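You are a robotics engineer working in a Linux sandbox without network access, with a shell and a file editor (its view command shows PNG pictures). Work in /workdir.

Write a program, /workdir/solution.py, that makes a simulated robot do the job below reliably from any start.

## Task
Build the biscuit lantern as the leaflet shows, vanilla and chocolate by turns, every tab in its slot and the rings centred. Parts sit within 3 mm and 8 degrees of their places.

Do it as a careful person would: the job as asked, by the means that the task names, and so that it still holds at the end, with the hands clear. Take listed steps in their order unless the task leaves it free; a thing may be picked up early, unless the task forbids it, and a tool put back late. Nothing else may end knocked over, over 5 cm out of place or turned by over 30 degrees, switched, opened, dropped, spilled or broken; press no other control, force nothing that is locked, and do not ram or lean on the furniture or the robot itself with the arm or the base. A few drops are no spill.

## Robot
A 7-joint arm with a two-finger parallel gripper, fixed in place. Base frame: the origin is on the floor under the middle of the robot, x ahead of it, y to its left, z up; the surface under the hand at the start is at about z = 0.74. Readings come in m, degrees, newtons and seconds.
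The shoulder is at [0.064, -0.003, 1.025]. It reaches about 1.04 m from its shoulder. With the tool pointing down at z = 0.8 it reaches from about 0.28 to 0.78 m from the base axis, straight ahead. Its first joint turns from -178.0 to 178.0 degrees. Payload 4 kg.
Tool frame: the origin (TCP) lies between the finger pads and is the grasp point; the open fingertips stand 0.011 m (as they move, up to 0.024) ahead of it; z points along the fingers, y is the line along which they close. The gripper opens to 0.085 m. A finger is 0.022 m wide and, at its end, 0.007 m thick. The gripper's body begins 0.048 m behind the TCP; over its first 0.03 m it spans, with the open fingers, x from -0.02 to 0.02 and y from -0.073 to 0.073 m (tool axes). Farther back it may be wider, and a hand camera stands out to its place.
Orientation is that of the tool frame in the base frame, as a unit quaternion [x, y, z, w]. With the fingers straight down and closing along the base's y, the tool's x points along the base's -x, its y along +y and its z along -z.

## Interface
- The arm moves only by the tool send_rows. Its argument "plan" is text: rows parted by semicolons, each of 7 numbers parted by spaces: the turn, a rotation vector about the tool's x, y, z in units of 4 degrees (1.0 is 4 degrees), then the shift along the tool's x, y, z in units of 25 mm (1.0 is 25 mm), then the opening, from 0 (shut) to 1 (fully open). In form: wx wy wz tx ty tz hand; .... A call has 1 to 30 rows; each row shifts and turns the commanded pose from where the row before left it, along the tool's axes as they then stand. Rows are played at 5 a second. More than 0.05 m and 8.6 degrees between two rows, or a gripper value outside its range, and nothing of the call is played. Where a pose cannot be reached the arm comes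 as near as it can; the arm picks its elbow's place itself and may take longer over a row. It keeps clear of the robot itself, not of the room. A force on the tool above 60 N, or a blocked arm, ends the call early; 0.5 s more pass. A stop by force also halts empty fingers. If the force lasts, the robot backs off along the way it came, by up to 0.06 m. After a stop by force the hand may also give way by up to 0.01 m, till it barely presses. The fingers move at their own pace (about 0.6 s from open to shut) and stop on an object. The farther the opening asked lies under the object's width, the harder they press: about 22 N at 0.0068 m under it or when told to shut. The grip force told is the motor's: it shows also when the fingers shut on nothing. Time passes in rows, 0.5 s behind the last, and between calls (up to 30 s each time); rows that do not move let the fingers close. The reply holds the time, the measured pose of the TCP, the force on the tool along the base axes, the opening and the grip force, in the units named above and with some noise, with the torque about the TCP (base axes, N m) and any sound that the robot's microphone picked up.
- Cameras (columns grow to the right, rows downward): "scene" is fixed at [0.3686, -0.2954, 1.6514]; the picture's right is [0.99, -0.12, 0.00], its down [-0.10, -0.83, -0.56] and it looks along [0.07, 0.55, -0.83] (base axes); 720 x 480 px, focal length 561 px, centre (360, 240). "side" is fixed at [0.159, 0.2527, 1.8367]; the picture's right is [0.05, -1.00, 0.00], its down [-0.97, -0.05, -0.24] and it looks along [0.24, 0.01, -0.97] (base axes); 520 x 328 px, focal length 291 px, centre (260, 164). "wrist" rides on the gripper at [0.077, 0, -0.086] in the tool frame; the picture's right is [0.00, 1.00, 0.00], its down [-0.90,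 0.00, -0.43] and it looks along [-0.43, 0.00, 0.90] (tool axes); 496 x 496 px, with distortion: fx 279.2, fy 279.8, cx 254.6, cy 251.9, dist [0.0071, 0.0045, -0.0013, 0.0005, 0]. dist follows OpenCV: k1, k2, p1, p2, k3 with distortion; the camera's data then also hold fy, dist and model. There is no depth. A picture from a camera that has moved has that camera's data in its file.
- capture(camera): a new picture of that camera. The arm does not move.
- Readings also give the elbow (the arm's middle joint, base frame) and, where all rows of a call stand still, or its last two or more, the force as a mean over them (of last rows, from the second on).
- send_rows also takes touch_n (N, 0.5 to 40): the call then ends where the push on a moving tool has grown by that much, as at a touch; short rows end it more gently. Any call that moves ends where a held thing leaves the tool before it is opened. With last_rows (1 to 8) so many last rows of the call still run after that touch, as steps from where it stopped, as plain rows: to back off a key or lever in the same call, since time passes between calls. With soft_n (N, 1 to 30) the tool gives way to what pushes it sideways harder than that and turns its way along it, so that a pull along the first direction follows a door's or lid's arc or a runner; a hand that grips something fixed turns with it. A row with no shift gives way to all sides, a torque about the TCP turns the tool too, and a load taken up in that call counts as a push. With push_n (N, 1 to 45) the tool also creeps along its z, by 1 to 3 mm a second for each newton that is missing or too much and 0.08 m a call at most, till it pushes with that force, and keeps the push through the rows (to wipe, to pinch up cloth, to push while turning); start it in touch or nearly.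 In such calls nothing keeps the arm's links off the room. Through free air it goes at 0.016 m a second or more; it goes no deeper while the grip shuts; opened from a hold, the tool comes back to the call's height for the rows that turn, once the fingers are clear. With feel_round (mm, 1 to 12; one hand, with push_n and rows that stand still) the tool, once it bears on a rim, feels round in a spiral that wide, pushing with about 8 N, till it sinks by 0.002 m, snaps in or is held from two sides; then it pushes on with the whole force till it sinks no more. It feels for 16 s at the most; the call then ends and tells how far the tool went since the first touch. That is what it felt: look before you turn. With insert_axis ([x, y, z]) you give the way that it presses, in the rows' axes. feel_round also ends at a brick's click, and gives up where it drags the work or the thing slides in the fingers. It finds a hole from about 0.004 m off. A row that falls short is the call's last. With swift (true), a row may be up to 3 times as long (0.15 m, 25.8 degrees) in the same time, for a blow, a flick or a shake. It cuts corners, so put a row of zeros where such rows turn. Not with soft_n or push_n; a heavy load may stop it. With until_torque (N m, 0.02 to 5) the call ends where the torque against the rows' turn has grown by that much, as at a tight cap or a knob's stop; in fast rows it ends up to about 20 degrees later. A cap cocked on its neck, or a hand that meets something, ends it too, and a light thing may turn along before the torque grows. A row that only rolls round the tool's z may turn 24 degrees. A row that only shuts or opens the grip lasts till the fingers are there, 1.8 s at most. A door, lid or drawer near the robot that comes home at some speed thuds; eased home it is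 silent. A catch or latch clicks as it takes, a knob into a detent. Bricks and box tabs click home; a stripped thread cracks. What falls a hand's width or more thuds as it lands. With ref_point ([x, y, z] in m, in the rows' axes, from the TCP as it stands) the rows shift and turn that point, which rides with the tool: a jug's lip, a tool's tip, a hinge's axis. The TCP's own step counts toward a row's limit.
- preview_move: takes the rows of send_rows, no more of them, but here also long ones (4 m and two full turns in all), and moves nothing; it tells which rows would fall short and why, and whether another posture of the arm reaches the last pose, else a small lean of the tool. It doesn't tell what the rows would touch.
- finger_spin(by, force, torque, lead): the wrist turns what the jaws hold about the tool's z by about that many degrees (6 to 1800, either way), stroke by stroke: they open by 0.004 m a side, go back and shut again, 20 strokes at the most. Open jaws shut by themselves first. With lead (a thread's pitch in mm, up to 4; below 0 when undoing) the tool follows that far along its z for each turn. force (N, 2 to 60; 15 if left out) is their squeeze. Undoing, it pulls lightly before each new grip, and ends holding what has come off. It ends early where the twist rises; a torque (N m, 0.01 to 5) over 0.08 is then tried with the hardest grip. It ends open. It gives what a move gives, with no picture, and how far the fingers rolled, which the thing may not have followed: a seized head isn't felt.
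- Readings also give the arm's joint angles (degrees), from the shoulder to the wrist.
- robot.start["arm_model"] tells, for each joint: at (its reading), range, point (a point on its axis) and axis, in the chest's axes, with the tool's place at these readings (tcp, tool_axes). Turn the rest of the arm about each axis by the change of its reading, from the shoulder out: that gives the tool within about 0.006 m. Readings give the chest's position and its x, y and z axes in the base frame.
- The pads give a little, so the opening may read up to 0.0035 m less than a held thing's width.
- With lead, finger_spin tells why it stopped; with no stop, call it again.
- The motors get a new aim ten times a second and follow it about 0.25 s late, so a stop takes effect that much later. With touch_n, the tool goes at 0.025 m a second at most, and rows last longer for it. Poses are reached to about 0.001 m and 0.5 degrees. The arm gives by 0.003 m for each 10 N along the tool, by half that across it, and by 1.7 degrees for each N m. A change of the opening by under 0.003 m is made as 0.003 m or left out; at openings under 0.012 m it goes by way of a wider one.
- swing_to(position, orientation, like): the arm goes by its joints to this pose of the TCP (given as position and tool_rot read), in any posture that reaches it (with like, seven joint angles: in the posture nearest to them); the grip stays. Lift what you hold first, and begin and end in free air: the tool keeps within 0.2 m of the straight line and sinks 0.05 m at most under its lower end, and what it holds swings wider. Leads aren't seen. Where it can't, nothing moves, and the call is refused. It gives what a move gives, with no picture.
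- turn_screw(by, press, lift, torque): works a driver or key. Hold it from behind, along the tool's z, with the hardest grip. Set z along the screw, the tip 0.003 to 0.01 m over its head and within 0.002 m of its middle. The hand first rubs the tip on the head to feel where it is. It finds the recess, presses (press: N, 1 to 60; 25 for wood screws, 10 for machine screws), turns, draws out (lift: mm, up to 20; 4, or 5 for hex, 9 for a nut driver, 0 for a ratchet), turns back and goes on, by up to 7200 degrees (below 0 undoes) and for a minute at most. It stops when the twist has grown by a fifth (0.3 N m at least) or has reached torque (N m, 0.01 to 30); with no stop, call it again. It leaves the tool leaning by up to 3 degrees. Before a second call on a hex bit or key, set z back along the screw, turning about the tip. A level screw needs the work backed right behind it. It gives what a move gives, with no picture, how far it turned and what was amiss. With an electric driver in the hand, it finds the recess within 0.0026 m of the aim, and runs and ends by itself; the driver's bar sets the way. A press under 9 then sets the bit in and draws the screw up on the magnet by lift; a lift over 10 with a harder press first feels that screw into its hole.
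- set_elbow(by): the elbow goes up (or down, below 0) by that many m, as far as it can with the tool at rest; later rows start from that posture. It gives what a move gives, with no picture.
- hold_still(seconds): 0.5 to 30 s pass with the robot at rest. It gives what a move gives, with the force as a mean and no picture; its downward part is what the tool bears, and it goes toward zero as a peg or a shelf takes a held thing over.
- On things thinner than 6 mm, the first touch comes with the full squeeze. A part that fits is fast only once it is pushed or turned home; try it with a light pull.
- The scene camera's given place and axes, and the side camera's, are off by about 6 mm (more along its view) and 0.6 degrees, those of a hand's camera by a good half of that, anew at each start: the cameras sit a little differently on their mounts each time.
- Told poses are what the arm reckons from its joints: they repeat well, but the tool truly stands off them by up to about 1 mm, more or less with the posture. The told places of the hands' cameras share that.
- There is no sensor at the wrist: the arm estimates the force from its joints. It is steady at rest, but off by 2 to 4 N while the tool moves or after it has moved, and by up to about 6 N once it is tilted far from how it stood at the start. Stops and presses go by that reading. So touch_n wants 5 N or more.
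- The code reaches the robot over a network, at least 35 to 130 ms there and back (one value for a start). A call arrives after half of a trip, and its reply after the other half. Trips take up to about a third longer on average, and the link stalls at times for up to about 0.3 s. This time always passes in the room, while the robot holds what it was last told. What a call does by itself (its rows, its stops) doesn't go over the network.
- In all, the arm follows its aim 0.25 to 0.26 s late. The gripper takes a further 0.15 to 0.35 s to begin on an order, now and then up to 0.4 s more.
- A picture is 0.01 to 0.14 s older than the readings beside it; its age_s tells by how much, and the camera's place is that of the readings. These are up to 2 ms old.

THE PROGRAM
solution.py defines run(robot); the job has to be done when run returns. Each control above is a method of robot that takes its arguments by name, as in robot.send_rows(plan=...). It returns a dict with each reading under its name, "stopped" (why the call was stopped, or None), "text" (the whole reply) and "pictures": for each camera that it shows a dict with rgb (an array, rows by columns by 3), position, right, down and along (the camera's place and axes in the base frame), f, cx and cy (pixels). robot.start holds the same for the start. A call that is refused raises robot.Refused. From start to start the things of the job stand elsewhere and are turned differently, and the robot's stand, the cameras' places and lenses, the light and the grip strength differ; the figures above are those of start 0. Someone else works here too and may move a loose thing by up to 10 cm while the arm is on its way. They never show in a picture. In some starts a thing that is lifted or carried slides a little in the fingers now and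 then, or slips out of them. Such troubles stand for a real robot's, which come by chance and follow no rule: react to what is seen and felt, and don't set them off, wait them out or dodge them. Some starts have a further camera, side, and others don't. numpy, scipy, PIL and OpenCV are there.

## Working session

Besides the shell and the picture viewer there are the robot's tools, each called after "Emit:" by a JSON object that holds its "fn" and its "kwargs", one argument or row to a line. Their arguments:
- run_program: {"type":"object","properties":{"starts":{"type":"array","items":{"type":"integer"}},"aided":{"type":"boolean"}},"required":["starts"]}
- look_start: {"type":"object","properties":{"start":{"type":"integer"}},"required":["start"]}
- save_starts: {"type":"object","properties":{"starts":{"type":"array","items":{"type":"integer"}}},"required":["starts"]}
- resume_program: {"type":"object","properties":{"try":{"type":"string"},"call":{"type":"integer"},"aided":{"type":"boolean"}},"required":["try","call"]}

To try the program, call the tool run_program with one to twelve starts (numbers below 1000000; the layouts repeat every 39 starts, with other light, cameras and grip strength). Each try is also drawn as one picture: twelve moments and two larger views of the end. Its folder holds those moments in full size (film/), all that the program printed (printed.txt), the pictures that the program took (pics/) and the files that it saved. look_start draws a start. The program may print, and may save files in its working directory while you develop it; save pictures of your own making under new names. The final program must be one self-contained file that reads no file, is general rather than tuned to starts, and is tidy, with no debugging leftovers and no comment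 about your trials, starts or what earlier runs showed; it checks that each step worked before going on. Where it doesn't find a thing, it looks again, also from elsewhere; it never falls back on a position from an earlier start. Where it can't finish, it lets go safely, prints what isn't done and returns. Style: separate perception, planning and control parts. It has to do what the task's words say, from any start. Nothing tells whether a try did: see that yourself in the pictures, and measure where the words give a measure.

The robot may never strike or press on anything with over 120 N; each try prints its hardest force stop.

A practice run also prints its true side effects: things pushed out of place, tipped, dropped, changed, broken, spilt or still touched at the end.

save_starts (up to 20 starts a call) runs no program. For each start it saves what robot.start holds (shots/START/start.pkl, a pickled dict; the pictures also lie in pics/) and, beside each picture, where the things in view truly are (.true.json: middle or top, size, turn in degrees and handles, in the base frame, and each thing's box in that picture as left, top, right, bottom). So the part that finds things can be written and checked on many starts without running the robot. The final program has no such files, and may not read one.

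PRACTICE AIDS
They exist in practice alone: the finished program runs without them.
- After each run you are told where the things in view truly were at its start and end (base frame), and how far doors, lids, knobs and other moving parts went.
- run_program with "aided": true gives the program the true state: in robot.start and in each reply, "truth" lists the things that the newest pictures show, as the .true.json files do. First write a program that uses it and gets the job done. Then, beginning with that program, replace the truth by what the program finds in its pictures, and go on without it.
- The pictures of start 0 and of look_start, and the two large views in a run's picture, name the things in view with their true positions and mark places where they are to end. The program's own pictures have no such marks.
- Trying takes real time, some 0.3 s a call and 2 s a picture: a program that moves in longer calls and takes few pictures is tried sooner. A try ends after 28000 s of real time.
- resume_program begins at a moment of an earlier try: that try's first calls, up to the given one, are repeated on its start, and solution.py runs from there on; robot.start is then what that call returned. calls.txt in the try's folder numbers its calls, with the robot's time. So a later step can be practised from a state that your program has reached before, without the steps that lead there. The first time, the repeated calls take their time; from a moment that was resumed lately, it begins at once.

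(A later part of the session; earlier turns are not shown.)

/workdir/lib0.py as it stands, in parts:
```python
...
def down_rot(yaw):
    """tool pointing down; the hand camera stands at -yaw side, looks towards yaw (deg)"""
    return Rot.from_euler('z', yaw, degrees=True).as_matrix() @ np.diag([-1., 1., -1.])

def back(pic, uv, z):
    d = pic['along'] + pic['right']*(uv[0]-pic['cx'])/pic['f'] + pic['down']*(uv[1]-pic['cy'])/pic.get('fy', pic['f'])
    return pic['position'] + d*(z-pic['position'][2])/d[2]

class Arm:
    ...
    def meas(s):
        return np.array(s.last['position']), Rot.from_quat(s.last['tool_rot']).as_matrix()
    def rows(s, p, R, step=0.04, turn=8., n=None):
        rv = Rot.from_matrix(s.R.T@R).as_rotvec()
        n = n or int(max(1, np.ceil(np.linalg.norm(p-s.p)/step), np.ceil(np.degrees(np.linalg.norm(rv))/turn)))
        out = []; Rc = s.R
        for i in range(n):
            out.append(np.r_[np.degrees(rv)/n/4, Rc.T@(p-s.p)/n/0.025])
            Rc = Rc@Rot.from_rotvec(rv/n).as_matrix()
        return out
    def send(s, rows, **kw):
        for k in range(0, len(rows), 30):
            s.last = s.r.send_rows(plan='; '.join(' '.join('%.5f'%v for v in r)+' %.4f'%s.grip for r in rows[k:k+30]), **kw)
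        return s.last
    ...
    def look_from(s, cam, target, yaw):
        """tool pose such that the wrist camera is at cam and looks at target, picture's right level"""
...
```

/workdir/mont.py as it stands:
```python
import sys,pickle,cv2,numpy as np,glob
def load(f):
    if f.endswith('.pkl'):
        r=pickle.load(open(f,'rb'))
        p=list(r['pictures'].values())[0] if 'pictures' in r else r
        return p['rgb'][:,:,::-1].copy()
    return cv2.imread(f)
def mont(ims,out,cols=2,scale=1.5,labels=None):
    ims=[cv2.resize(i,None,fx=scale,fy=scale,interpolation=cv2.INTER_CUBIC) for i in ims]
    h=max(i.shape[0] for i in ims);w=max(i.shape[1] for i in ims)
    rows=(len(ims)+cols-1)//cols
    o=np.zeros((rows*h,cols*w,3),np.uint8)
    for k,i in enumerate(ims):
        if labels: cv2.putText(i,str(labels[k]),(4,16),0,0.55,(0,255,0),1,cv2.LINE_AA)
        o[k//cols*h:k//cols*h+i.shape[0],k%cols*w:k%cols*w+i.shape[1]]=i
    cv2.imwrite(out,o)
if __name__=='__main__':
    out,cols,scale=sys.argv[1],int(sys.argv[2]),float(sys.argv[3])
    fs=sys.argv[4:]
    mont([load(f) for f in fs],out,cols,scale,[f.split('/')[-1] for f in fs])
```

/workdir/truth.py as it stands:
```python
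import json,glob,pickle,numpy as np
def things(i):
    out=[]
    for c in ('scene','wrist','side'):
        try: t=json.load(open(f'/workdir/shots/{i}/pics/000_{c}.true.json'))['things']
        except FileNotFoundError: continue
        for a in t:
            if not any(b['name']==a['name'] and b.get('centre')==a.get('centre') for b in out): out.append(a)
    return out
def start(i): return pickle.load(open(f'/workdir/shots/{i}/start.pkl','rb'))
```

View /workdir/v/a.png

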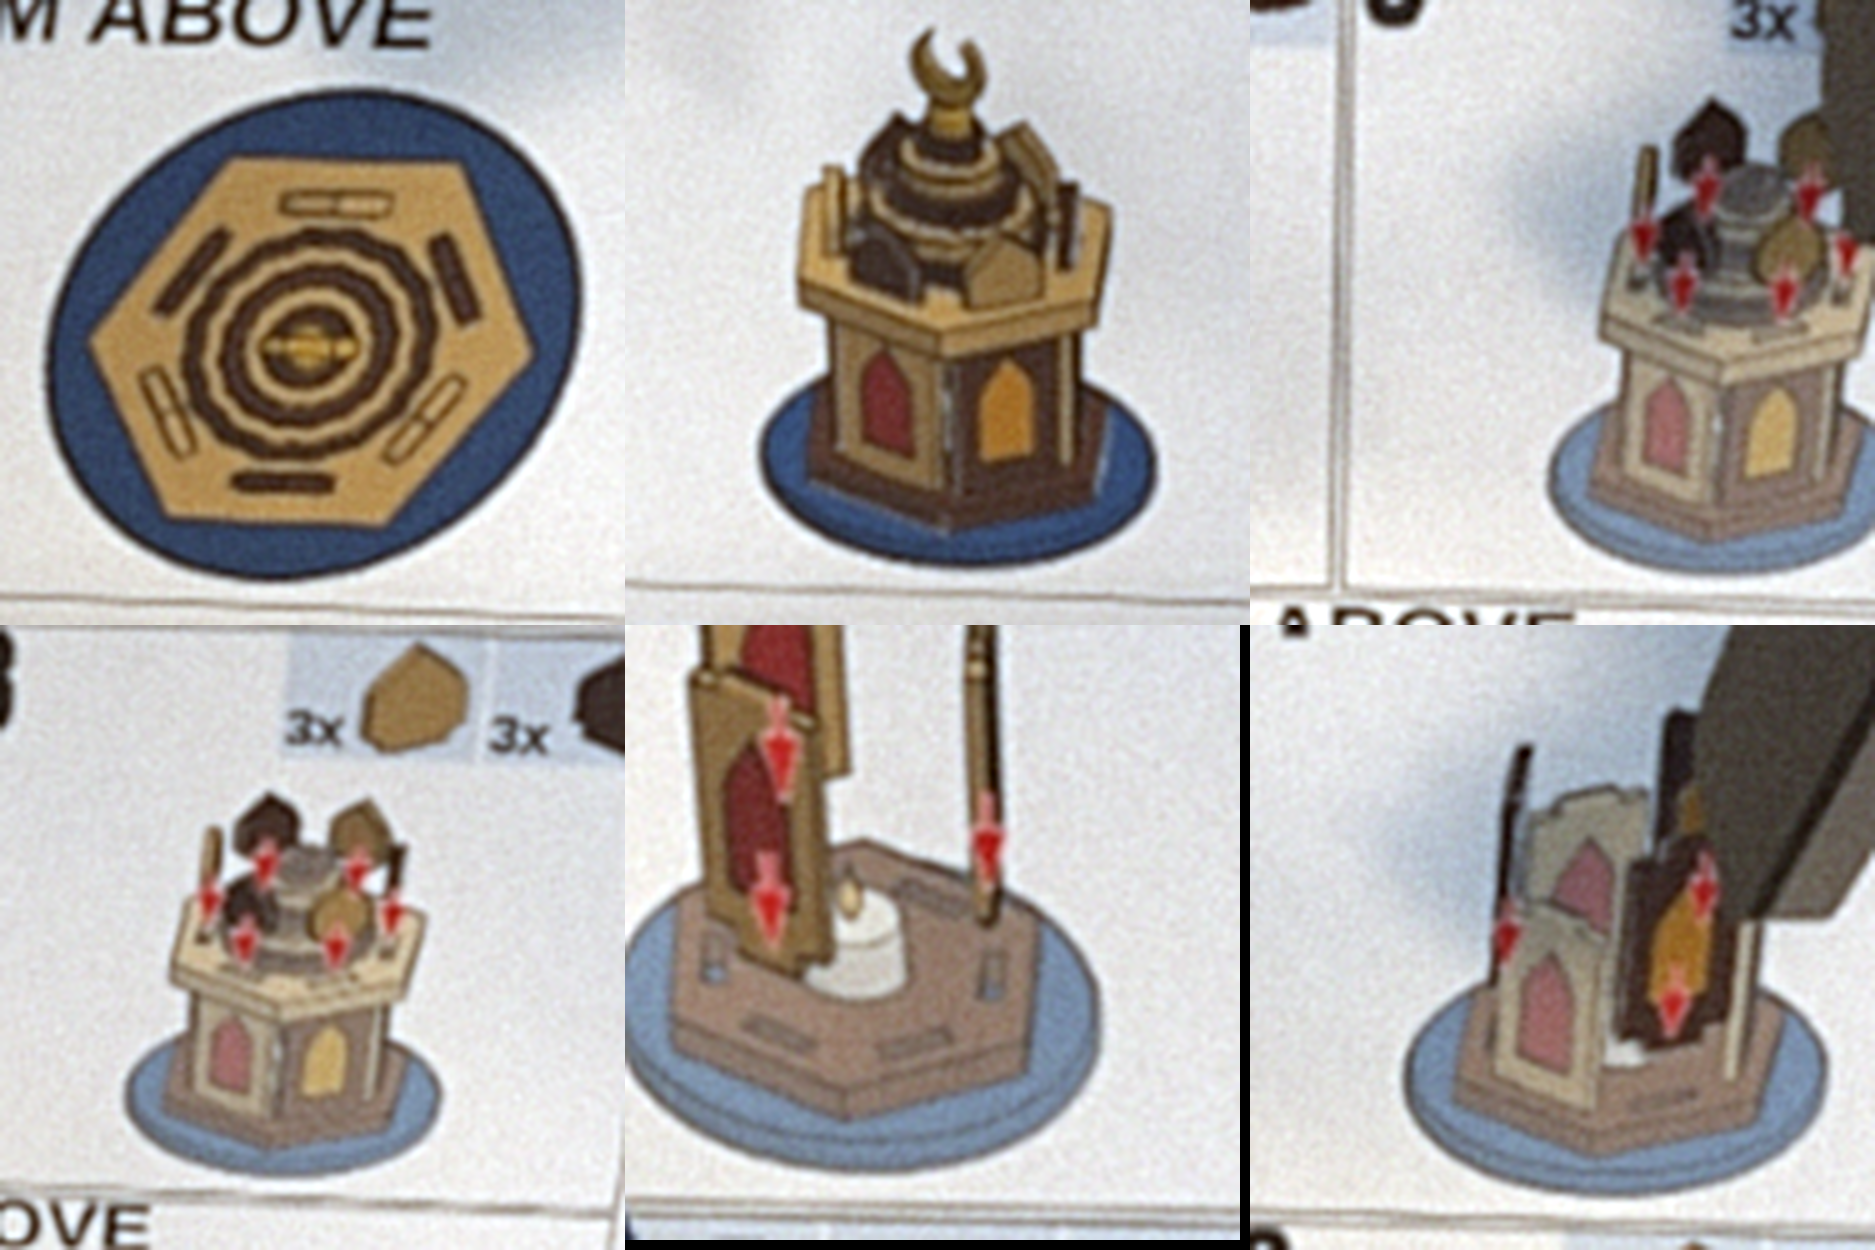

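```bash
cd /workdir; python3 -c "
from truth import *
from lib0 import back
import cv2
for i in range(39):
    T=things(i); s=start(i)
    sh=np.array(s['arm_model']['point'][0][:2])+s['chest position'][:2]
    W=[t for t in T if 'window' in t['name']]
    L=[t for t in T if 'leaf' in t['name']]
    r=lambda t:np.linalg.norm(np.array(t['centre'][:2])-sh)
    g=lambda n:[t for t in T if t['name'].startswith(n)][0]
    c=np.mean([t['centre'] for t in W+L],0)
    yaw=W[0]['yaw'];u=np.array([np.cos(np.radians(yaw)),np.sin(np.radians(yaw))]);v=np.array([-u[1],u[0]])
    p=s['pictures']['scene'];im=p['rgb'].astype(int)
    m=((im[...,2]-im[...,0]>60)&(im[...,0]<90)).astype(np.uint8)
    n,lab,st,ce=cv2.connectedComponentsWithStats(cv2.morphologyEx(m,cv2.MORPH_CLOSE,np.ones((9,9))))
    best=None
    for k in range(1,n):
        if st[k,4]>200:
            x,y,w,h=st[k,:4];b=back(p,(x+w/2,y+h/2),0.75)
            if 0.2<np.linalg.norm(b-c)<0.4: best=b
    cand=g('battery')['centre']
    print(i,'yaw',sorted(set(t['yaw'] for t in W+L)),'win r',' '.join('%.3f'%x for x in sorted(map(r,W))[-3:]),'leaf min %.2f'%min(map(r,L)),'ring %.3f %.3f roof %.3f candle %.3f'%(r(g('largest')),r(g('large ')),r(g('roof')),r(g('battery'))),'base',None if best is None else ('%.3f az %.0f'%(np.linalg.norm(best[:2]-sh),np.degrees(np.arctan2(best[1],best[0]-.06))),(np.array([u,v])@(best-c)[:2]).round(3)),'cand',(np.array([u,v])@(cand-c)[:2]).round(3))
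for t in W+L: print(t['name'],(np.array([u,v])@(t['centre']-c)[:2]).round(4))
"
```

```text
0 yaw [-45.0] win r 0.648 0.659 0.701 leaf min 0.45 ring 0.590 0.663 roof 0.379 candle 0.314 base ('0.471 az 44', array([-0.288, -0.018])) cand [-0.189 -0.195]
1 yaw [-48.0] win r 0.662 0.684 0.716 leaf min 0.47 ring 0.666 0.768 roof 0.522 candle 0.401 base ('0.512 az 51', array([-0.296, -0.044])) cand [-0.09  -0.171]
2 yaw [-43.0] win r 0.645 0.653 0.698 leaf min 0.44 ring 0.589 0.703 roof 0.431 candle 0.345 base ('0.480 az 44', array([-0.287,  0.003])) cand [-0.137 -0.178]
3 yaw [-45.0] win r 0.598 0.620 0.652 leaf min 0.41 ring 0.644 0.782 roof 0.502 candle 0.458 base ('0.470 az 57', array([-0.294, -0.029])) cand [ 0.109 -0.147]
4 yaw [-89.0] win r 0.502 0.523 0.558 leaf min 0.31 ring 0.568 0.702 roof 0.471 candle 0.267 base ('0.408 az 14', array([-0.267,  0.004])) cand [-0.095 -0.14 ]
5 yaw [-89.0] win r 0.573 0.577 0.624 leaf min 0.37 ring 0.494 0.612 roof 0.349 candle 0.318 base ('0.382 az -2', array([-0.265, -0.021])) cand [-0.139 -0.121]
6 yaw [-47.0] win r 0.601 0.620 0.649 leaf min 0.41 ring 0.643 0.771 roof 0.462 candle 0.342 base ('0.483 az 54', array([-0.27 , -0.021])) cand [-0.123 -0.157]
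7 yaw [-40.0] win r 0.581 0.600 0.637 leaf min 0.39 ring 0.607 0.749 roof 0.468 candle 0.305 base ('0.492 az 56', array([-0.278,  0.031])) cand [-0.133 -0.167]
8 yaw [-47.0] win r 0.646 0.655 0.698 leaf min 0.44 ring 0.588 0.652 roof 0.363 candle 0.395 base ('0.491 az 38', array([-0.262,  0.007])) cand [-0.076 -0.16 ]
9 yaw [-45.0] win r 0.641 0.655 0.695 leaf min 0.44 ring 0.612 0.687 roof 0.425 candle 0.395 base ('0.473 az 43', array([-0.262, -0.019])) cand [-0.108 -0.137]
10 yaw [-85.0] win r 0.613 0.625 0.670 leaf min 0.41 ring 0.489 0.627 roof 0.321 candle 0.295 base ('0.410 az -8', array([-0.288,  0.018])) cand [-0.183 -0.163]
11 yaw [-43.0] win r 0.568 0.586 0.614 leaf min 0.38 ring 0.634 0.801 roof 0.520 candle 0.311 base ('0.473 az 62', array([-0.279, -0.009])) cand [-0.155 -0.155]
12 yaw [-44.0] win r 0.613 0.628 0.655 leaf min 0.42 ring 0.751 0.831 roof 0.573 candle 0.435 base ('0.547 az 61', array([-0.292,  0.019])) cand [ 0.118 -0.171]
13 yaw [-94.0] win r 0.689 0.709 0.737 leaf min 0.50 ring 0.694 0.784 roof 0.514 candle 0.390 base ('0.553 az 5', array([-0.283, -0.036])) cand [-0.03  -0.229]
14 yaw [-95.0] win r 0.533 0.549 0.576 leaf min 0.34 ring 0.594 0.730 roof 0.402 candle 0.256 base ('0.451 az 18', array([-0.32 , -0.016])) cand [-0.09 -0.18]
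15 yaw [-86.0] win r 0.579 0.580 0.629 leaf min 0.37 ring 0.547 0.619 roof 0.340 candle 0.304 base ('0.794 az -50', array([0.34 , 0.071])) cand [-0.112 -0.16 ]
16 yaw [-84.0] win r 0.608 0.619 0.664 leaf min 0.41 ring 0.501 0.615 roof 0.350 candle 0.373 base ('0.414 az -7', array([-0.287,  0.027])) cand [-0.069 -0.17 ]
17 yaw [-42.0] win r 0.636 0.657 0.693 leaf min 0.44 ring 0.680 0.764 roof 0.450 candle 0.413 base ('0.520 az 50', array([-0.261,  0.01 ])) cand [-0.002 -0.177]
18 yaw [-90.0] win r 0.621 0.623 0.672 leaf min 0.41 ring 0.519 0.616 roof 0.377 candle 0.313 base ('0.408 az -6', array([-0.297, -0.015])) cand [-0.114 -0.205]
19 yaw [-90.0] win r 0.611 0.624 0.668 leaf min 0.41 ring 0.469 0.493 roof 0.240 candle 0.374 base ('0.363 az -12', array([-0.318, -0.016])) cand [-0.081 -0.161]
20 yaw [-95.0] win r 0.553 0.555 0.602 leaf min 0.34 ring 0.463 0.577 roof 0.309 candle 0.435 base ('0.367 az -7', array([-0.271, -0.013])) cand [ 0.099 -0.171]
21 yaw [-90.0] win r 0.580 0.587 0.634 leaf min 0.38 ring 0.451 0.552 roof 0.322 candle 0.341 base ('0.340 az -4', array([-0.314, -0.032])) cand [-0.185 -0.067]
22 yaw [-91.0] win r 0.617 0.619 0.667 leaf min 0.41 ring 0.521 0.584 roof 0.328 candle 0.375 base ('0.417 az -7', array([-0.278, -0.016])) cand [-0.039 -0.183]
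23 yaw [-44.0] win r 0.695 0.719 0.753 leaf min 0.51 ring 0.694 0.848 roof 0.509 candle 0.465 base ('0.574 az 47', array([-0.258, -0.002])) cand [-0.104 -0.134]
24 yaw [-45.0] win r 0.588 0.610 0.642 leaf min 0.40 ring 0.641 0.766 roof 0.477 candle 0.333 base ('0.476 az 57', array([-0.286, -0.015])) cand [-0.057 -0.176]
25 yaw [-88.0] win r 0.535 0.546 0.588 leaf min 0.33 ring 0.600 0.678 roof 0.425 candle 0.246 base ('0.405 az 7', array([-0.271,  0.011])) cand [-0.133 -0.17 ]
26 yaw [-47.0] win r 0.585 0.604 0.632 leaf min 0.39 ring 0.588 0.737 roof 0.477 candle 0.374 base ('0.479 az 57', array([-0.29 , -0.014])) cand [-0.007 -0.144]
27 yaw [-42.0] win r 0.648 0.653 0.699 leaf min 0.44 ring 0.582 0.671 roof 0.386 candle 0.353 base ('0.478 az 42', array([-0.274,  0.006])) cand [-0.113 -0.185]
28 yaw [-93.0] win r 0.569 0.572 0.620 leaf min 0.36 ring 0.475 0.551 roof 0.303 candle 0.588 base ('0.353 az -11', array([-0.266, -0.025])) cand [ 0.156 -0.023]
29 yaw [-45.0] win r 0.718 0.726 0.771 leaf min 0.51 ring 0.662 0.681 roof 0.427 candle 0.564 base ('0.490 az 39', array([-0.293, -0.052])) cand [ 0.092 -0.185]
30 yaw [-88.0] win r 0.513 0.532 0.568 leaf min 0.32 ring 0.559 0.684 roof 0.431 candle 0.278 base ('0.403 az 16', array([-0.3  , -0.003])) cand [-0.157 -0.119]
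31 yaw [-47.0] win r 0.684 0.699 0.722 leaf min 0.49 ring 0.716 0.798 roof 0.533 candle 0.379 base ('0.562 az 55', array([-0.278, -0.033])) cand [-0.129 -0.203]
32 yaw [-92.0] win r 0.478 0.492 0.532 leaf min 0.28 ring 0.514 0.630 roof 0.364 candle 0.348 base ('0.340 az 3', array([-0.222, -0.014])) cand [ 0.094 -0.157]
33 yaw [-88.0] win r 0.476 0.487 0.529 leaf min 0.27 ring 0.519 0.663 roof 0.409 candle 0.283 base ('0.365 az 14', array([-0.28 ,  0.012])) cand [-0.158 -0.065]
34 yaw [-45.0] win r 0.688 0.703 0.743 leaf min 0.49 ring 0.628 0.703 roof 0.448 candle 0.373 base ('0.534 az 45', array([-0.298, -0.004])) cand [-0.154 -0.194]
35 yaw [-40.0] win r 0.579 0.603 0.636 leaf min 0.39 ring 0.637 0.749 roof 0.474 candle 0.352 base ('0.474 az 56', array([-0.264,  0.006])) cand [-0.046 -0.154]
36 yaw [-90.0] win r 0.590 0.595 0.641 leaf min 0.38 ring 0.531 0.639 roof 0.386 candle 0.512 base ('0.418 az 0', array([-0.291, -0.003])) cand [ 0.158 -0.174]
37 yaw [-93.0] win r 0.636 0.657 0.689 leaf min 0.45 ring 0.665 0.712 roof 0.447 candle 0.633 base ('0.494 az 4', array([-0.266, -0.036])) cand [ 0.186 -0.028]
38 yaw [-86.0] win r 0.524 0.542 0.579 leaf min 0.33 ring 0.569 0.655 roof 0.422 candle 0.279 base ('0.412 az 10', array([-0.244,  0.004])) cand [-0.077 -0.155]
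vanilla window biscuit [-0.0853  0.0976]
chocolate window biscuit [-0.0848  0.0334]
vanilla window biscuit [-0.001   0.0987]
chocolate window biscuit [-0.0006  0.0335]
vanilla window biscuit [0.0842 0.0998]
chocolate window biscuit [0.0847 0.0346]
chocolate leaf biscuit [-0.0847 -0.0368]
vanilla leaf biscuit [-0.0839 -0.097 ]
chocolate leaf biscuit [ 0.0005 -0.0367]
vanilla leaf biscuit [ 0.0004 -0.0958]
chocolate leaf biscuit [ 0.0848 -0.0356]
vanilla leaf biscuit [ 0.0856 -0.0958]
```

```bash
cd /workdir; python3 -c "
from truth import *
from mont import *
ims=[]
for i in range(40):
    s=start(i);p=s['pictures']['wrist'];g=cv2.cvtColor(p['rgb'],cv2.COLOR_RGB2GRAY).astype(np.float32)
    def gm(s): 
        b=cv2.GaussianBlur(g,(0,0),s) if s else g
        return np.hypot(cv2.Sobel(b,-1,1,0),cv2.Sobel(b,-1,0,1))
    a,b=gm(0),gm(2);k=b>np.percentile(b,99)
    print(i,'sharp %.2f'%(np.percentile(a[k],80)/np.percentile(b[k],80)),'noise %.1f'%(1.48*np.median(abs(g-cv2.blur(g,(3,3))))),p['f'],p['fy'],p['cx'],p['cy'],p['dist'][:2],s['joint angles'],s['arm_model']['point'][0][:2]) if i<40 else 0
    ims.append(p['rgb'][:,:,::-1])
mont(ims,'v/a.png',8,0.42,list(range(40)))
" | cut -c1-130
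```

```text
0 sharp 2.42 noise 1.2 279.2 279.8 254.6 251.9 [0.0071 0.0045] [51.4, 17.0, 0.1, 92.4, -0.1, 70.5, 128.7] [0.06, 0.0]
1 sharp 2.53 noise 1.2 279.2 279.8 254.6 251.9 [0.0071 0.0045] [21.0, 29.6, -20.4, 79.0, 10.3, 73.4, 138.2] [0.06, 0.0]
2 sharp 2.25 noise 2.0 279.2 279.8 254.6 251.9 [0.0071 0.0045] [38.4, 19.0, -1.9, 75.7, 0.6, 85.3, 139.8] [0.06, 0.0]
3 sharp 2.03 noise 2.0 279.2 279.8 254.6 251.9 [0.0071 0.0045] [-13.4, 25.9, -47.6, 92.4, 20.0, 70.5, 142.0] [0.06, 0.0]
4 sharp 2.34 noise 1.0 279.2 279.8 254.6 251.9 [0.0071 0.0045] [120.8, -43.8, 79.0, 88.9, 43.4, 98.4, 142.0] [0.06, 0.0]
5 sharp 2.47 noise 1.5 279.2 279.8 254.6 251.9 [0.0071 0.0045] [-26.8, 33.7, -65.1, 81.2, 30.3, 84.0, 142.5] [0.06, 0.0]
6 sharp 2.19 noise 1.0 279.2 279.8 254.6 251.9 [0.0071 0.0045] [76.2, 26.4, 0.6, 82.6, -0.4, 71.0, 104.4] [0.06, 0.0]
7 sharp 2.34 noise 1.0 279.2 279.8 254.6 251.9 [0.0071 0.0045] [36.4, 18.9, -8.2, 92.6, 2.8, 68.7, 134.8] [0.06, 0.0]
8 sharp 2.79 noise 1.3 279.2 279.8 254.6 251.9 [0.0071 0.0045] [49.8, 12.6, -1.4, 87.8, 0.3, 79.6, 128.9] [0.06, 0.0]
9 sharp 1.89 noise 1.2 279.2 279.8 254.6 251.9 [0.0071 0.0045] [61.3, 19.4, -1.4, 88.8, 0.5, 71.8, 117.3] [0.06, 0.0]
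10 sharp 2.62 noise 1.5 279.2 279.8 254.6 251.9 [0.0071 0.0045] [4.6, 13.9, 29.2, 91.1, -6.9, 76.8, -154.4] [0.06, 0.0]
11 sharp 2.05 noise 1.5 279.2 279.8 254.6 251.9 [0.0071 0.0045] [-32.6, 25.4, -64.3, 91.3, 23.2, 78.0, 145.6] [0.06, 0.0]
12 sharp 2.50 noise 0.8 279.2 279.8 254.6 251.9 [0.0071 0.0045] [84.4, 7.8, -0.9, 92.1, 0.1, 80.1, 94.7] [0.06, 0.0]
13 sharp 2.19 noise 1.2 279.2 279.8 254.6 251.9 [0.0071 0.0045] [-55.6, 14.5, -0.2, 93.0, 0.0, 72.6, -124.7] [0.06, 0.0]
14 sharp 2.14 noise 1.0 279.2 279.8 254.6 251.9 [0.0071 0.0045] [125.5, -43.1, 86.4, 97.1, 43.0, 87.2, 137.0] [0.06, 0.0]
15 sharp 2.42 noise 1.5 279.2 279.8 254.6 251.9 [0.0071 0.0045] [16.8, 28.0, 44.7, 84.4, -20.0, 75.8, -150.5] [0.06, 0.0]
16 sharp 2.13 noise 1.3 279.2 279.8 254.6 251.9 [0.0071 0.0045] [16.8, 28.0, 42.6, 78.1, -18.8, 81.0, -154.7] [0.06, 0.0]
17 sharp 2.29 noise 2.0 279.2 279.8 254.6 251.9 [0.0071 0.0045] [48.7, 15.9, -2.4, 88.4, 0.7, 75.7, 128.9] [0.06, 0.0]
18 sharp 2.19 noise 1.6 279.2 279.8 254.6 251.9 [0.0071 0.0045] [-35.2, 28.4, 14.8, 79.9, -7.3, 72.6, -129.5] [0.06, 0.0]
19 sharp 1.88 noise 1.3 279.2 279.8 254.6 251.9 [0.0071 0.0045] [125.5, -50.9, 76.0, 94.9, 49.4, 97.6, 131.7] [0.06, 0.0]
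20 sharp 2.33 noise 1.0 279.2 279.8 254.6 251.9 [0.0071 0.0045] [-3.0, 13.7, 30.6, 87.5, -7.0, 80.7, -145.9] [0.06, 0.0]
21 sharp 2.25 noise 1.0 279.2 279.8 254.6 251.9 [0.0071 0.0045] [-35.5, 28.4, 14.8, 79.9, -7.2, 72.6, -129.2] [0.06, 0.0]
22 sharp 2.56 noise 1.3 279.2 279.8 254.6 251.9 [0.0071 0.0045] [12.1, 14.8, 35.8, 93.2, -8.9, 74.9, -154.8] [0.06, 0.0]
23 sharp 2.27 noise 0.7 279.2 279.8 254.6 251.9 [0.0071 0.0045] [48.4, 14.9, -0.2, 96.1, 0.0, 69.0, 131.4] [0.06, 0.0]
24 sharp 2.20 noise 1.5 279.2 279.8 254.6 251.9 [0.0071 0.0045] [43.8, 15.8, -3.1, 90.0, 0.9, 74.3, 133.1] [0.06, 0.0]
25 sharp 2.09 noise 0.8 279.2 279.8 254.6 251.9 [0.0071 0.0045] [22.7, 30.2, 42.2, 84.9, -20.7, 72.9, -158.4] [0.06, 0.0]
26 sharp 1.91 noise 1.3 279.2 279.8 254.6 251.9 [0.0071 0.0045] [80.8, 21.2, -4.0, 87.4, 1.5, 71.4, 95.0] [0.06, 0.0]
27 sharp 2.41 noise 1.0 279.2 279.8 254.6 251.9 [0.0071 0.0045] [57.8, 15.8, -0.8, 82.4, 0.2, 81.8, 121.3] [0.06, 0.0]
28 sharp 2.33 noise 1.2 279.2 279.8 254.6 251.9 [0.0071 0.0045] [-11.7, 25.8, 29.3, 81.5, -12.8, 75.9, -138.6] [0.06, 0.0]
29 sharp 2.61 noise 1.6 279.2 279.8 254.6 251.9 [0.0071 0.0045] [-21.0, 35.7, -55.1, 78.9, 29.1, 80.1, 146.2] [0.06, 0.0]
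30 sharp 1.95 noise 0.8 279.2 279.8 254.6 251.9 [0.0071 0.0045] [35.0, 26.5, -5.9, 74.2, 2.7, 79.3, 139.3] [0.06, 0.0]
31 sharp 1.91 noise 2.0 279.2 279.8 254.6 251.9 [0.0071 0.0045] [-40.3, 38.2, -69.7, 83.4, 35.8, 83.0, 150.4] [0.06, 0.0]
32 sharp 2.30 noise 0.8 279.2 279.8 254.6 251.9 [0.0071 0.0045] [-3.8, 20.0, -40.2, 95.0, 13.6, 70.0, 140.7] [0.06, 0.0]
33 sharp 2.41 noise 1.2 279.2 279.8 254.6 251.9 [0.0071 0.0045] [-38.0, 14.7, 6.5, 88.3, -1.7, 77.1, -135.2] [0.06, 0.0]
34 sharp 2.37 noise 0.8 279.2 279.8 254.6 251.9 [0.0071 0.0045] [69.6, 18.0, -5.8, 81.0, 1.8, 81.0, 104.7] [0.06, 0.0]
35 sharp 1.79 noise 1.6 279.2 279.8 254.6 251.9 [0.0071 0.0045] [-6.8, 20.3, -41.9, 94.9, 14.2, 70.2, 141.8] [0.06, 0.0]
36 sharp 2.60 noise 1.3 279.2 279.8 254.6 251.9 [0.0071 0.0045] [9.7, 28.4, 42.9, 78.2, -19.1, 80.6, -147.1] [0.06, 0.0]
37 sharp 2.45 noise 0.7 279.2 279.8 254.6 251.9 [0.0071 0.0045] [4.9, 24.1, -33.1, 88.2, 13.6, 71.6, 140.2] [0.06, 0.0]
38 sharp 2.55 noise 1.0 279.2 279.8 254.6 251.9 [0.0071 0.0045] [-15.0, 17.4, -46.6, 101.8, 13.7, 66.6, 144.2] [0.06, 0.0]
39 sharp 2.44 noise 2.1 279.2 279.8 254.6 251.9 [0.0071 0.0045] [-21.5, 17.2, -55.4, 85.6, 14.0, 84.5, 146.0] [0.06, 0.0]
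```

View /workdir/v/a.png

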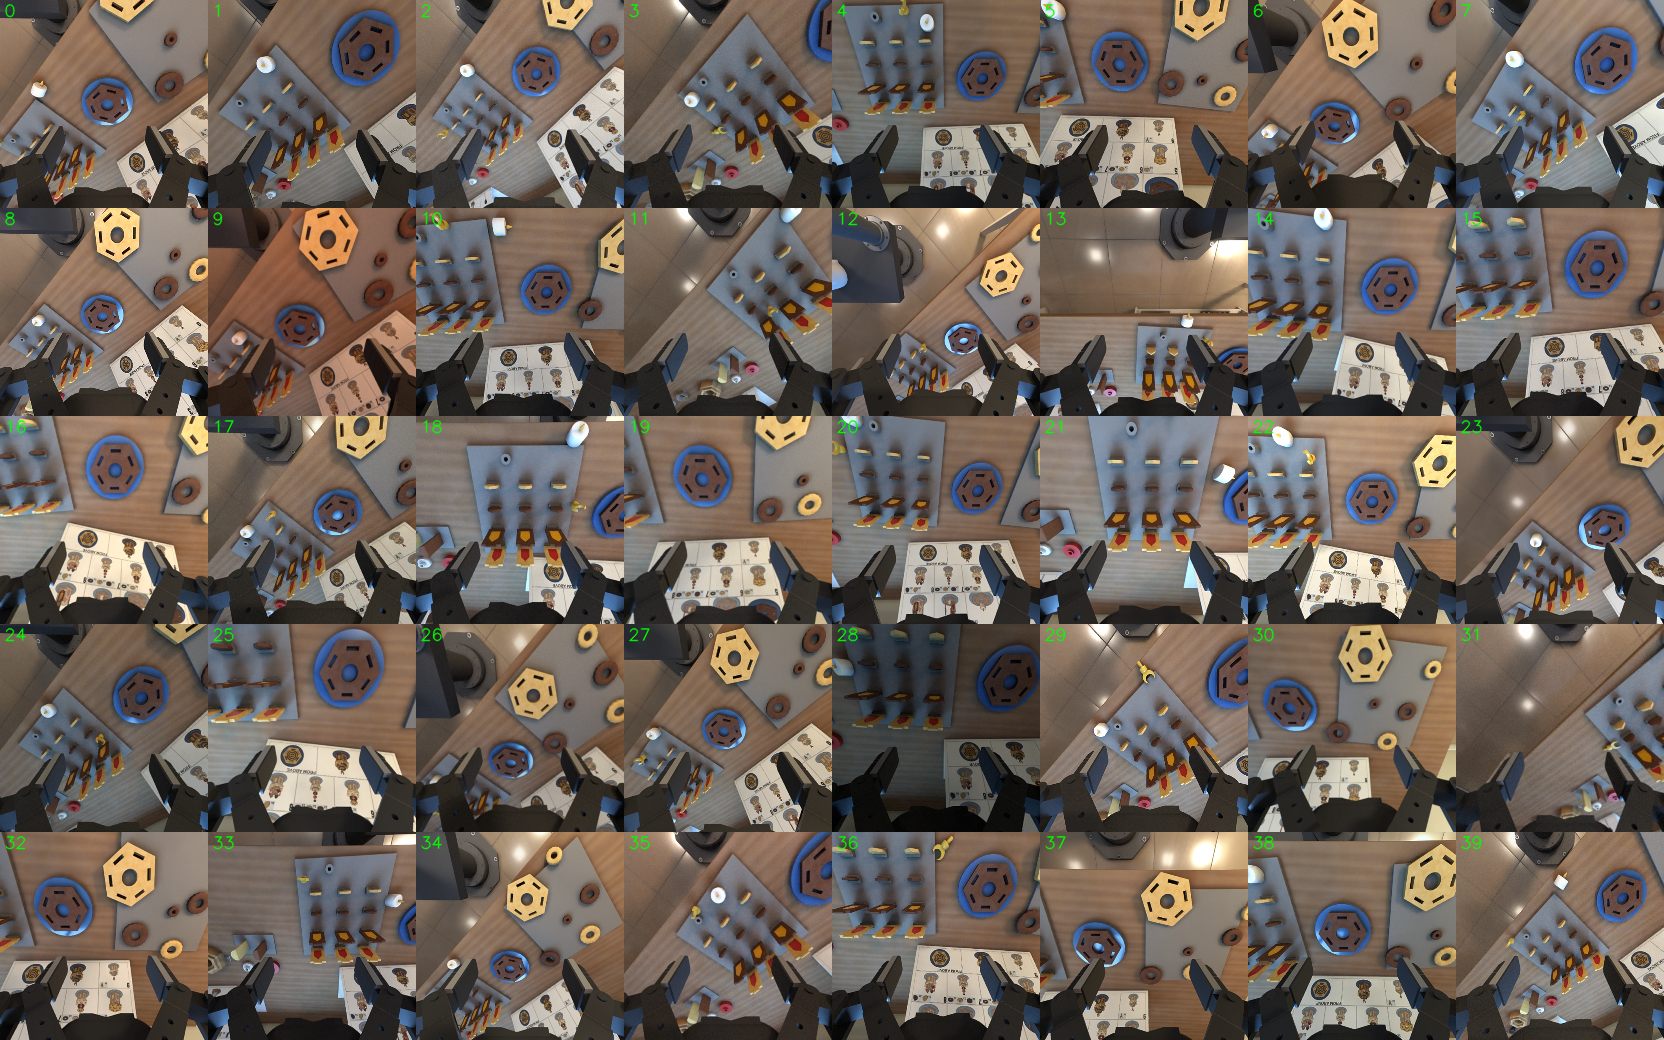

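```bash
cd /workdir; python3 -c "
from truth import *
from lib0 import *
for i in range(0,40,3):
    s=start(i);p=s['pictures']['wrist'];R=Rot.from_quat(s['tool_rot']).as_matrix()
    print(i,(R.T@(p['position']-s['position'])).round(4),(R.T@p['along']).round(3),(R.T@p['right']).round(3), s['grip_width'],[k for k in s['pictures']['scene'] if k not in ('rgb',)][4:])
s=start(8)
print([ (t['name'],t['centre']) for t in things(8)])
p=s['pictures']['scene']
for uv,z in [((347,222),.764),((543,315),.78),((425,378),.768),((240,142),.761),((188,130),.761),((148,155),.761)]: print(back(p,uv,z))
"
cat > kin.py <<'E'
import numpy as np
from scipy.spatial.transform import Rotation as Rot
class Kin:
    def __init__(s, start):
        m = start['arm_model']
        s.at = np.radians(m['at']); s.range = np.array(m['range'])
        C = np.array(start['chest axes']).T; o = np.array(start['chest position'])
        s.pt = np.array(m['point'])@C.T+o; ax = np.array(m['axis'])@C.T
        s.ax = ax/np.linalg.norm(ax, axis=1)[:, None]
        s.tcp = C@m['tcp']+o; s.R = Rot.from_matrix(C@np.array(m['tool_axes']).T).as_matrix()
    def fk(s, q):
        R = np.eye(3); t = np.zeros(3); P = []; A = []
        Ri = Rot.from_rotvec(s.ax*(np.radians(q)-s.at)[:, None]).as_matrix()
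        for i in range(7):
            P.append(R@s.pt[i]+t); A.append(R@s.ax[i])
            t = t+R@(s.pt[i]-Ri[i]@s.pt[i]); R = R@Ri[i]
        return R@s.tcp+t, R@s.R, np.array(P), np.array(A)
E
python3 -c "
from truth import *
from kin import *
np.set_printoptions(precision=4,suppress=True)
for i in (0,4,13):
    k=Kin(start(i));p,R,P,A=k.fk(np.zeros(7));print(p,R,P,A,sep='\n')
"
```

```text
0 [ 0.0771 -0.0007 -0.0862] [-0.43  -0.     0.903] [-0.  1.  0.] 0.0853 ['f', 'cx', 'cy', 'age_s']
3 [ 0.0771 -0.0003 -0.086 ] [-0.43   0.002  0.903] [ 0.     1.    -0.002] 0.0853 ['f', 'cx', 'cy', 'age_s']
6 [ 0.079  -0.0007 -0.0848] [-0.431  0.002  0.903] [ 0.002  1.    -0.001] 0.0853 ['f', 'cx', 'cy', 'age_s']
9 [ 0.0768 -0.0006 -0.0866] [-0.43   0.     0.903] [0.001 1.    0.   ] 0.0853 ['f', 'cx', 'cy', 'age_s']
12 [ 0.0769 -0.0005 -0.0862] [-0.43   0.     0.903] [0.001 1.    0.   ] 0.0851 ['f', 'cx', 'cy', 'age_s']
15 [ 0.077   0.0005 -0.0863] [-0.432  0.     0.902] [-0.  1. -0.] 0.0852 ['f', 'cx', 'cy', 'age_s']
18 [ 0.0773 -0.0002 -0.0863] [-0.43   0.001  0.903] [-0.     1.    -0.001] 0.0851 ['f', 'cx', 'cy', 'age_s']
21 [ 0.0774  0.0002 -0.0863] [-0.431 -0.     0.902] [-0.001  1.    -0.   ] 0.0853 ['f', 'cx', 'cy', 'age_s']
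24 [ 0.0772  0.0001 -0.0862] [-0.432  0.002  0.902] [ 0.002  1.    -0.001] 0.0851 ['f', 'cx', 'cy', 'age_s']
27 [ 0.0766 -0.0004 -0.0863] [-0.432 -0.001  0.902] [-0.001  1.     0.001] 0.0851 ['f', 'cx', 'cy', 'age_s']
30 [ 0.0765  0.0006 -0.0861] [-0.431 -0.001  0.902] [-0.001  1.     0.001] 0.0851 ['f', 'cx', 'cy', 'age_s']
33 [ 0.0765  0.0005 -0.0862] [-0.43   0.     0.903] [-0.001  1.    -0.001] 0.0853 ['f', 'cx', 'cy', 'age_s']
36 [ 0.0758  0.0002 -0.0863] [-0.428 -0.001  0.904] [0.    1.    0.001] 0.0852 ['f', 'cx', 'cy', 'age_s']
39 [ 0.0763 -0.0003 -0.0861] [-0.431 -0.     0.902] [0. 1. 0.] 0.0851 ['f', 'cx', 'cy', 'age_s']
[('vanilla window biscuit', [0.633, 0.237, 0.799]), ('chocolate leaf biscuit', [0.535, 0.144, 0.775]), ('chocolate window biscuit', [0.585, 0.192, 0.799]), ('vanilla leaf biscuit', [0.491, 0.103, 0.775]), ('vanilla window biscuit', [0.691, 0.175, 0.799]), ('chocolate leaf biscuit', [0.593, 0.083, 0.775]), ('chocolate window biscuit', [0.644, 0.131, 0.799]), ('vanilla leaf biscuit', [0.549, 0.041, 0.775]), ('vanilla window biscuit', [0.749, 0.114, 0.799]), ('chocolate leaf biscuit', [0.651, 0.021, 0.775]), ('chocolate window biscuit', [0.702, 0.069, 0.799]), ('vanilla leaf biscuit', [0.608, -0.02, 0.775]), ('battery candle', [0.451, 0.054, 0.774]), ('roof biscuit', [0.176, 0.344, 0.757]), ('largest ring biscuit', [0.333, 0.521, 0.755]), ('large ring biscuit', [0.271, 0.617, 0.755])]
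[0.44304364 0.30529387 0.764     ]
[0.76309058 0.0608811  0.78      ]
[ 0.5401136  -0.02278942  0.768     ]
[0.23294103 0.54229896 0.761     ]
[0.11868887 0.59077075 0.761     ]
[0.03709149 0.52762346 0.761     ]
[0.0601 0.0013 2.0693]
[[-1.      0.      0.    ]
 [-0.     -1.     -0.0001]
 [ 0.     -0.0001  1.    ]]
[[ 0.0601  0.      0.8963]
 [ 0.0601 -0.0054  1.0247]
 [ 0.0601 -0.0118  1.2351]
 [ 0.0601 -0.0054  1.4454]
 [ 0.0601  0.001   1.6539]
 [ 0.0601  0.0012  1.7598]
 [ 0.0601  0.0013  1.9273]]
[[ 0.      0.      1.    ]
 [ 0.0001  1.      0.    ]
 [-0.0001 -0.     -1.    ]
 [-0.      1.      0.    ]
 [-0.0001  0.0001 -1.    ]
 [ 0.      1.      0.0001]
 [-0.      0.0001 -1.    ]]
[0.0601 0.0012 2.0694]
[[-1.      0.0003  0.    ]
 [-0.0003 -1.     -0.0001]
 [ 0.     -0.0001  1.    ]]
[[ 0.0601 -0.0001  0.8965]
 [ 0.0601 -0.0054  1.0249]
 [ 0.0601 -0.0118  1.2352]
 [ 0.0602 -0.0055  1.4456]
 [ 0.0602  0.001   1.654 ]
 [ 0.0602  0.0011  1.7599]
 [ 0.0602  0.0012  1.9274]]
[[ 0.      0.      1.    ]
 [-0.0004  1.      0.    ]
 [ 0.      0.     -1.    ]
 [-0.0005  1.     -0.    ]
 [-0.     -0.     -1.    ]
 [-0.0004  1.      0.    ]
 [-0.      0.0001 -1.    ]]
[0.06   0.0015 2.0694]
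[[-1.      0.0003  0.    ]
 [-0.0003 -1.      0.0001]
 [ 0.      0.0001  1.    ]]
[[ 0.06    0.0001  0.8964]
 [ 0.06   -0.0052  1.0248]
 [ 0.06   -0.0116  1.2352]
 [ 0.06   -0.0052  1.4455]
 [ 0.0599  0.0012  1.6539]
 [ 0.0599  0.0013  1.7599]
 [ 0.06    0.0015  1.9274]]
[[ 0.      0.      1.    ]
 [-0.0003  1.      0.    ]
 [-0.     -0.     -1.    ]
 [-0.0002  1.     -0.    ]
 [-0.0001 -0.0001 -1.    ]
 [-0.0003  1.     -0.0001]
 [-0.     -0.0001 -1.    ]]
```

```bash
cd /workdir; cat >> lib0.py <<'E'

def ik(p, R):
    a, b = 0.4207, 0.3144
    d = np.array(p)-0.3095*R[:, 2]-[0.06, 0, 1.0247]
    c = (d@d-a*a-b*b)/(2*a*b)
    j4 = np.arccos(np.clip(c, -1, 1)); j1 = np.arctan2(d[1], d[0])
    j2 = np.arctan2(np.hypot(d[0], d[1]), d[2])-np.arctan2(b*np.sin(j4), a+b*np.cos(j4))
    M = Rot.from_euler('ZY', [j1, j2+j4]).as_matrix().T@R@np.diag([-1, -1, 1.])
    e = Rot.from_matrix(M).as_euler('ZYZ')
    if abs(e[0]) > np.pi/2: e = np.array([e[0]+np.pi, -e[1], e[2]+np.pi])
    e = (e+np.pi) % (2*np.pi)-np.pi
    return np.degrees([j1, j2, 0, j4, -e[0], e[1], -e[2]]), np.linalg.norm(d)

class Arm2(Arm):
    def swing(s, p, R):
        s.last = s.r.swing_to(position=[float(v) for v in p], orientation=[float(v) for v in Rot.from_matrix(R).as_quat()], like=[float(v) for v in ik(p, R)[0]])
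        s.rep(p, R)
    def rep(s, p, R):
        mp, mR = s.meas()
        print('%.1f'%s.last['clock'], np.round(p, 4), 'e', ((mp-p)*1e3).round(1), np.degrees(Rot.from_matrix(mR@R.T).as_rotvec()).round(2), 'F', s.last['contact_force'], 'w', s.last['grip_width'], s.last['grasp_force'], s.last['stopped'], np.round(s.last['joint angles']).astype(int))
    def go(s, p, R=None, grip=None, step=0.04, turn=8., fine=0, **kw):
        p = np.array(p, float); s.p, s.R = s.meas(); R = s.R if R is None else R
        if grip is not None: s.grip = grip
        j7 = s.last['joint angles'][6]; tj = ik(p, R)[0][6]
        if abs(tj-j7) > 150:
            mid = s.R@Rot.from_euler('z', -(tj-j7)/2, degrees=True).as_matrix()
            s.send(s.rows(s.p, mid, step, 20)); s.p, s.R = s.meas()
        s.send(s.rows(p, R, step, turn)+([] if kw else [np.zeros(6)]), **kw); s.rep(p, R)
        for i in range(fine):
            s.p, s.R = s.meas(); s.send(s.rows(p, R)+[np.zeros(6)]); s.rep(p, R)
        return s.last
    def hand(s, w):
        s.grip = w/0.085; s.send([np.zeros(6)]*3); s.rep(*s.meas())
    def cap(s, cam='wrist', name=None):
        r = s.r.capture(camera=cam); s.n += 1
        r['state'] = {k: s.last[k] for k in ('position', 'tool_rot', 'grip_width', 'joint angles')}
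        pickle.dump(r, open('cap_%s.pkl' % (name or '%03d'%s.n), 'wb'))
        return r
    def view(s, tg, d, yaw, lean, **kw):
        """camera looks at tg from distance d, towards yaw, lean degrees from straight down"""
        h = np.array([np.cos(np.radians(yaw)), np.sin(np.radians(yaw)), 0])
        al = h*np.sin(np.radians(lean))-np.array([0, 0, np.cos(np.radians(lean))])
        p, R = s.look_from(np.array(tg)-al*d, tg, yaw)
        s.go(p, R, **kw); return s.cap()
E
cat > exp2.py <<'E'

def run(robot):
    a = Arm2(robot)
    B = np.array([0.443, 0.305, 0.764]); z = np.array([0, 0, 1.])
    a.swing([0.40, 0.27, 1.0], down_rot(223))
    print(a.last['text'])
    for yaw in (73, 133, 193, 253, 313, 373):
        a.view(B, 0.175, yaw, 25.5, fine=1 if yaw < 200 else 0)
    for yaw, lean, d in ((313, 0, 0.17), (223, 0, 0.17), (133, 0, 0.17), (133, 45, 0.2), (223, 25, 0.28)):
        a.view(B, d, yaw, lean)
    a.view([0.176, 0.344, 0.764], 0.165, 223, 0)
    a.view([0.176, 0.344, 0.764], 0.175, 133, 30)
    for tg in ([0.333, 0.521, 0.761], [0.233, 0.542, 0.761], [0.271, 0.617, 0.761], [0.119, 0.591, 0.761], [0.037, 0.528, 0.761]):
        a.view(tg, 0.155, 223, 10)
        a.view(tg, 0.16, 163, 35)
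    a.go([0.35, 0.3, 0.98], down_rot(223))
    a.go([0.5, 0.05, 0.95], down_rot(223))
    a.view([0.451, 0.054, 0.785], 0.16, 223, 10)
    a.view([0.451, 0.054, 0.785], 0.16, 133, 45)
    a.view([0.54, -0.023, 0.77], 0.17, 133, 40)
    a.view([0.54, -0.023, 0.77], 0.17, 223, 10)
    a.go([0.55, 0.1, 0.98], down_rot(183))
    a.view([0.62, 0.11, 0.78], 0.25, 133, 20)
    a.view([0.62, 0.11, 0.78], 0.25, 223, 0)
    a.view([0.62, 0.11, 0.78], 0.25, 313, 20)
    a.go([0.6, 0.15, 0.95], down_rot(313))
    W = np.array([0.585, 0.192, 0.799])
    a.go(W+z*0.1, down_rot(313), grip=0.3); a.cap()
    a.go(W+z*0.045, down_rot(313), step=0.01, fine=1, ); a.cap()
    a.hand(0); a.cap()
    a.go(W+z*0.065, step=0.005); a.cap()
    a.go(W+z*0.2); a.cap()
    sc = robot.start['pictures']['scene']
    tg = sc['position']+sc['along']*0.24
    zt = sc['right']*-1
    for k, (xt) in enumerate((sc['down'], -sc['down'], sc['along'])):
        pass
    a.go([0.45, 0.1, 1.15], down_rot(270))
    zt = sc['right']; yt = sc['along']; xt = np.cross(yt, zt)
    R = Rot.from_matrix(np.c_[xt, yt, zt]).as_matrix()
    print(ik(tg, R))
    a.swing(tg+sc['along']*0.15, R); a.cap('scene')
    a.go(tg-zt*0.01, R); a.cap('scene'); a.cap()
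    a.go(tg+sc['along']*0.04, R@Rot.from_euler('z', 90, degrees=True).as_matrix()); a.cap('scene')
    a.go(tg+sc['along']*0.04, R@Rot.from_euler('z', 45, degrees=True).as_matrix()); a.cap('scene')
    a.go(tg+sc['along']*0.15+zt*0.08, R); a.cap('scene')
E
cat lib0.py exp2.py > solution.py; python3 -c "
from lib0 import *
from truth import *
sc=start(8)['pictures']['scene']
tg = sc['position']+sc['along']*0.24
for sg in (1,-1):
  zt = sc['right']; yt = sg*sc['along']; xt = np.cross(yt, zt)
  R = Rot.from_matrix(np.c_[xt, yt, zt]).as_matrix()
  print(tg,R.round(2),ik(tg,R),ik(tg+sc['along']*.15,R))
s=start(0);print(ik(s['position'],Rot.from_quat(s['tool_rot']).as_matrix()),s['joint angles'])
"
```

```text
[ 0.413848 -0.174528  1.467488] [[-0.1   0.06  0.99]
 [-0.84  0.53 -0.11]
 [-0.53 -0.85 -0.  ]] (array([-71.58879311, -22.76410095,   0.        , 102.71484952,
       -85.35793036,  65.45742372, -42.9793861 ]), np.float64(0.4664886901181609)) (array([-47.51577521, -33.1810843 ,   0.        , 129.87199824,
        82.36040774, -41.42317966, 158.2224935 ]), np.float64(0.3259577131231432))
[ 0.413848 -0.174528  1.467488] [[ 0.1  -0.06  0.99]
 [ 0.84 -0.53 -0.11]
 [ 0.53  0.85 -0.  ]] (array([-71.58879311, -22.76410095,   0.        , 102.71484952,
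       -85.35793036,  65.45742372, 137.0206139 ]), np.float64(0.4664886901181609)) (array([-47.51577521, -33.1810843 ,   0.        , 129.87199824,
        82.36040774, -41.42317966, -21.7775065 ]), np.float64(0.3259577131231432))
(array([ 5.14387466e+01,  1.70396272e+01,  0.00000000e+00,  9.23606439e+01,
       -7.57724240e-02,  7.05101406e+01,  1.28586478e+02]), np.float64(0.5147230096777909)) [51.4, 17.0, 0.1, 92.4, -0.1, 70.5, 128.7]
```

```bash
cd /workdir; python3 - <<'E'
s=open('exp2.py').read()
s=s.replace("a.swing(tg+sc['along']*0.15, R)","a.swing(tg+sc['along']*0.06+zt*0.05, R)").replace("    a.go(tg+sc['along']*0.15+zt*0.08, R); a.cap('scene')\n","    a.go(tg+sc['along']*0.06+zt*0.08, R@Rot.from_euler('z', 90, degrees=True).as_matrix(), grip=1); a.cap('scene')\n")
open('exp2.py','w').write(s)
E
cat lib0.py exp2.py > solution.py
```

```text
(no output)
```

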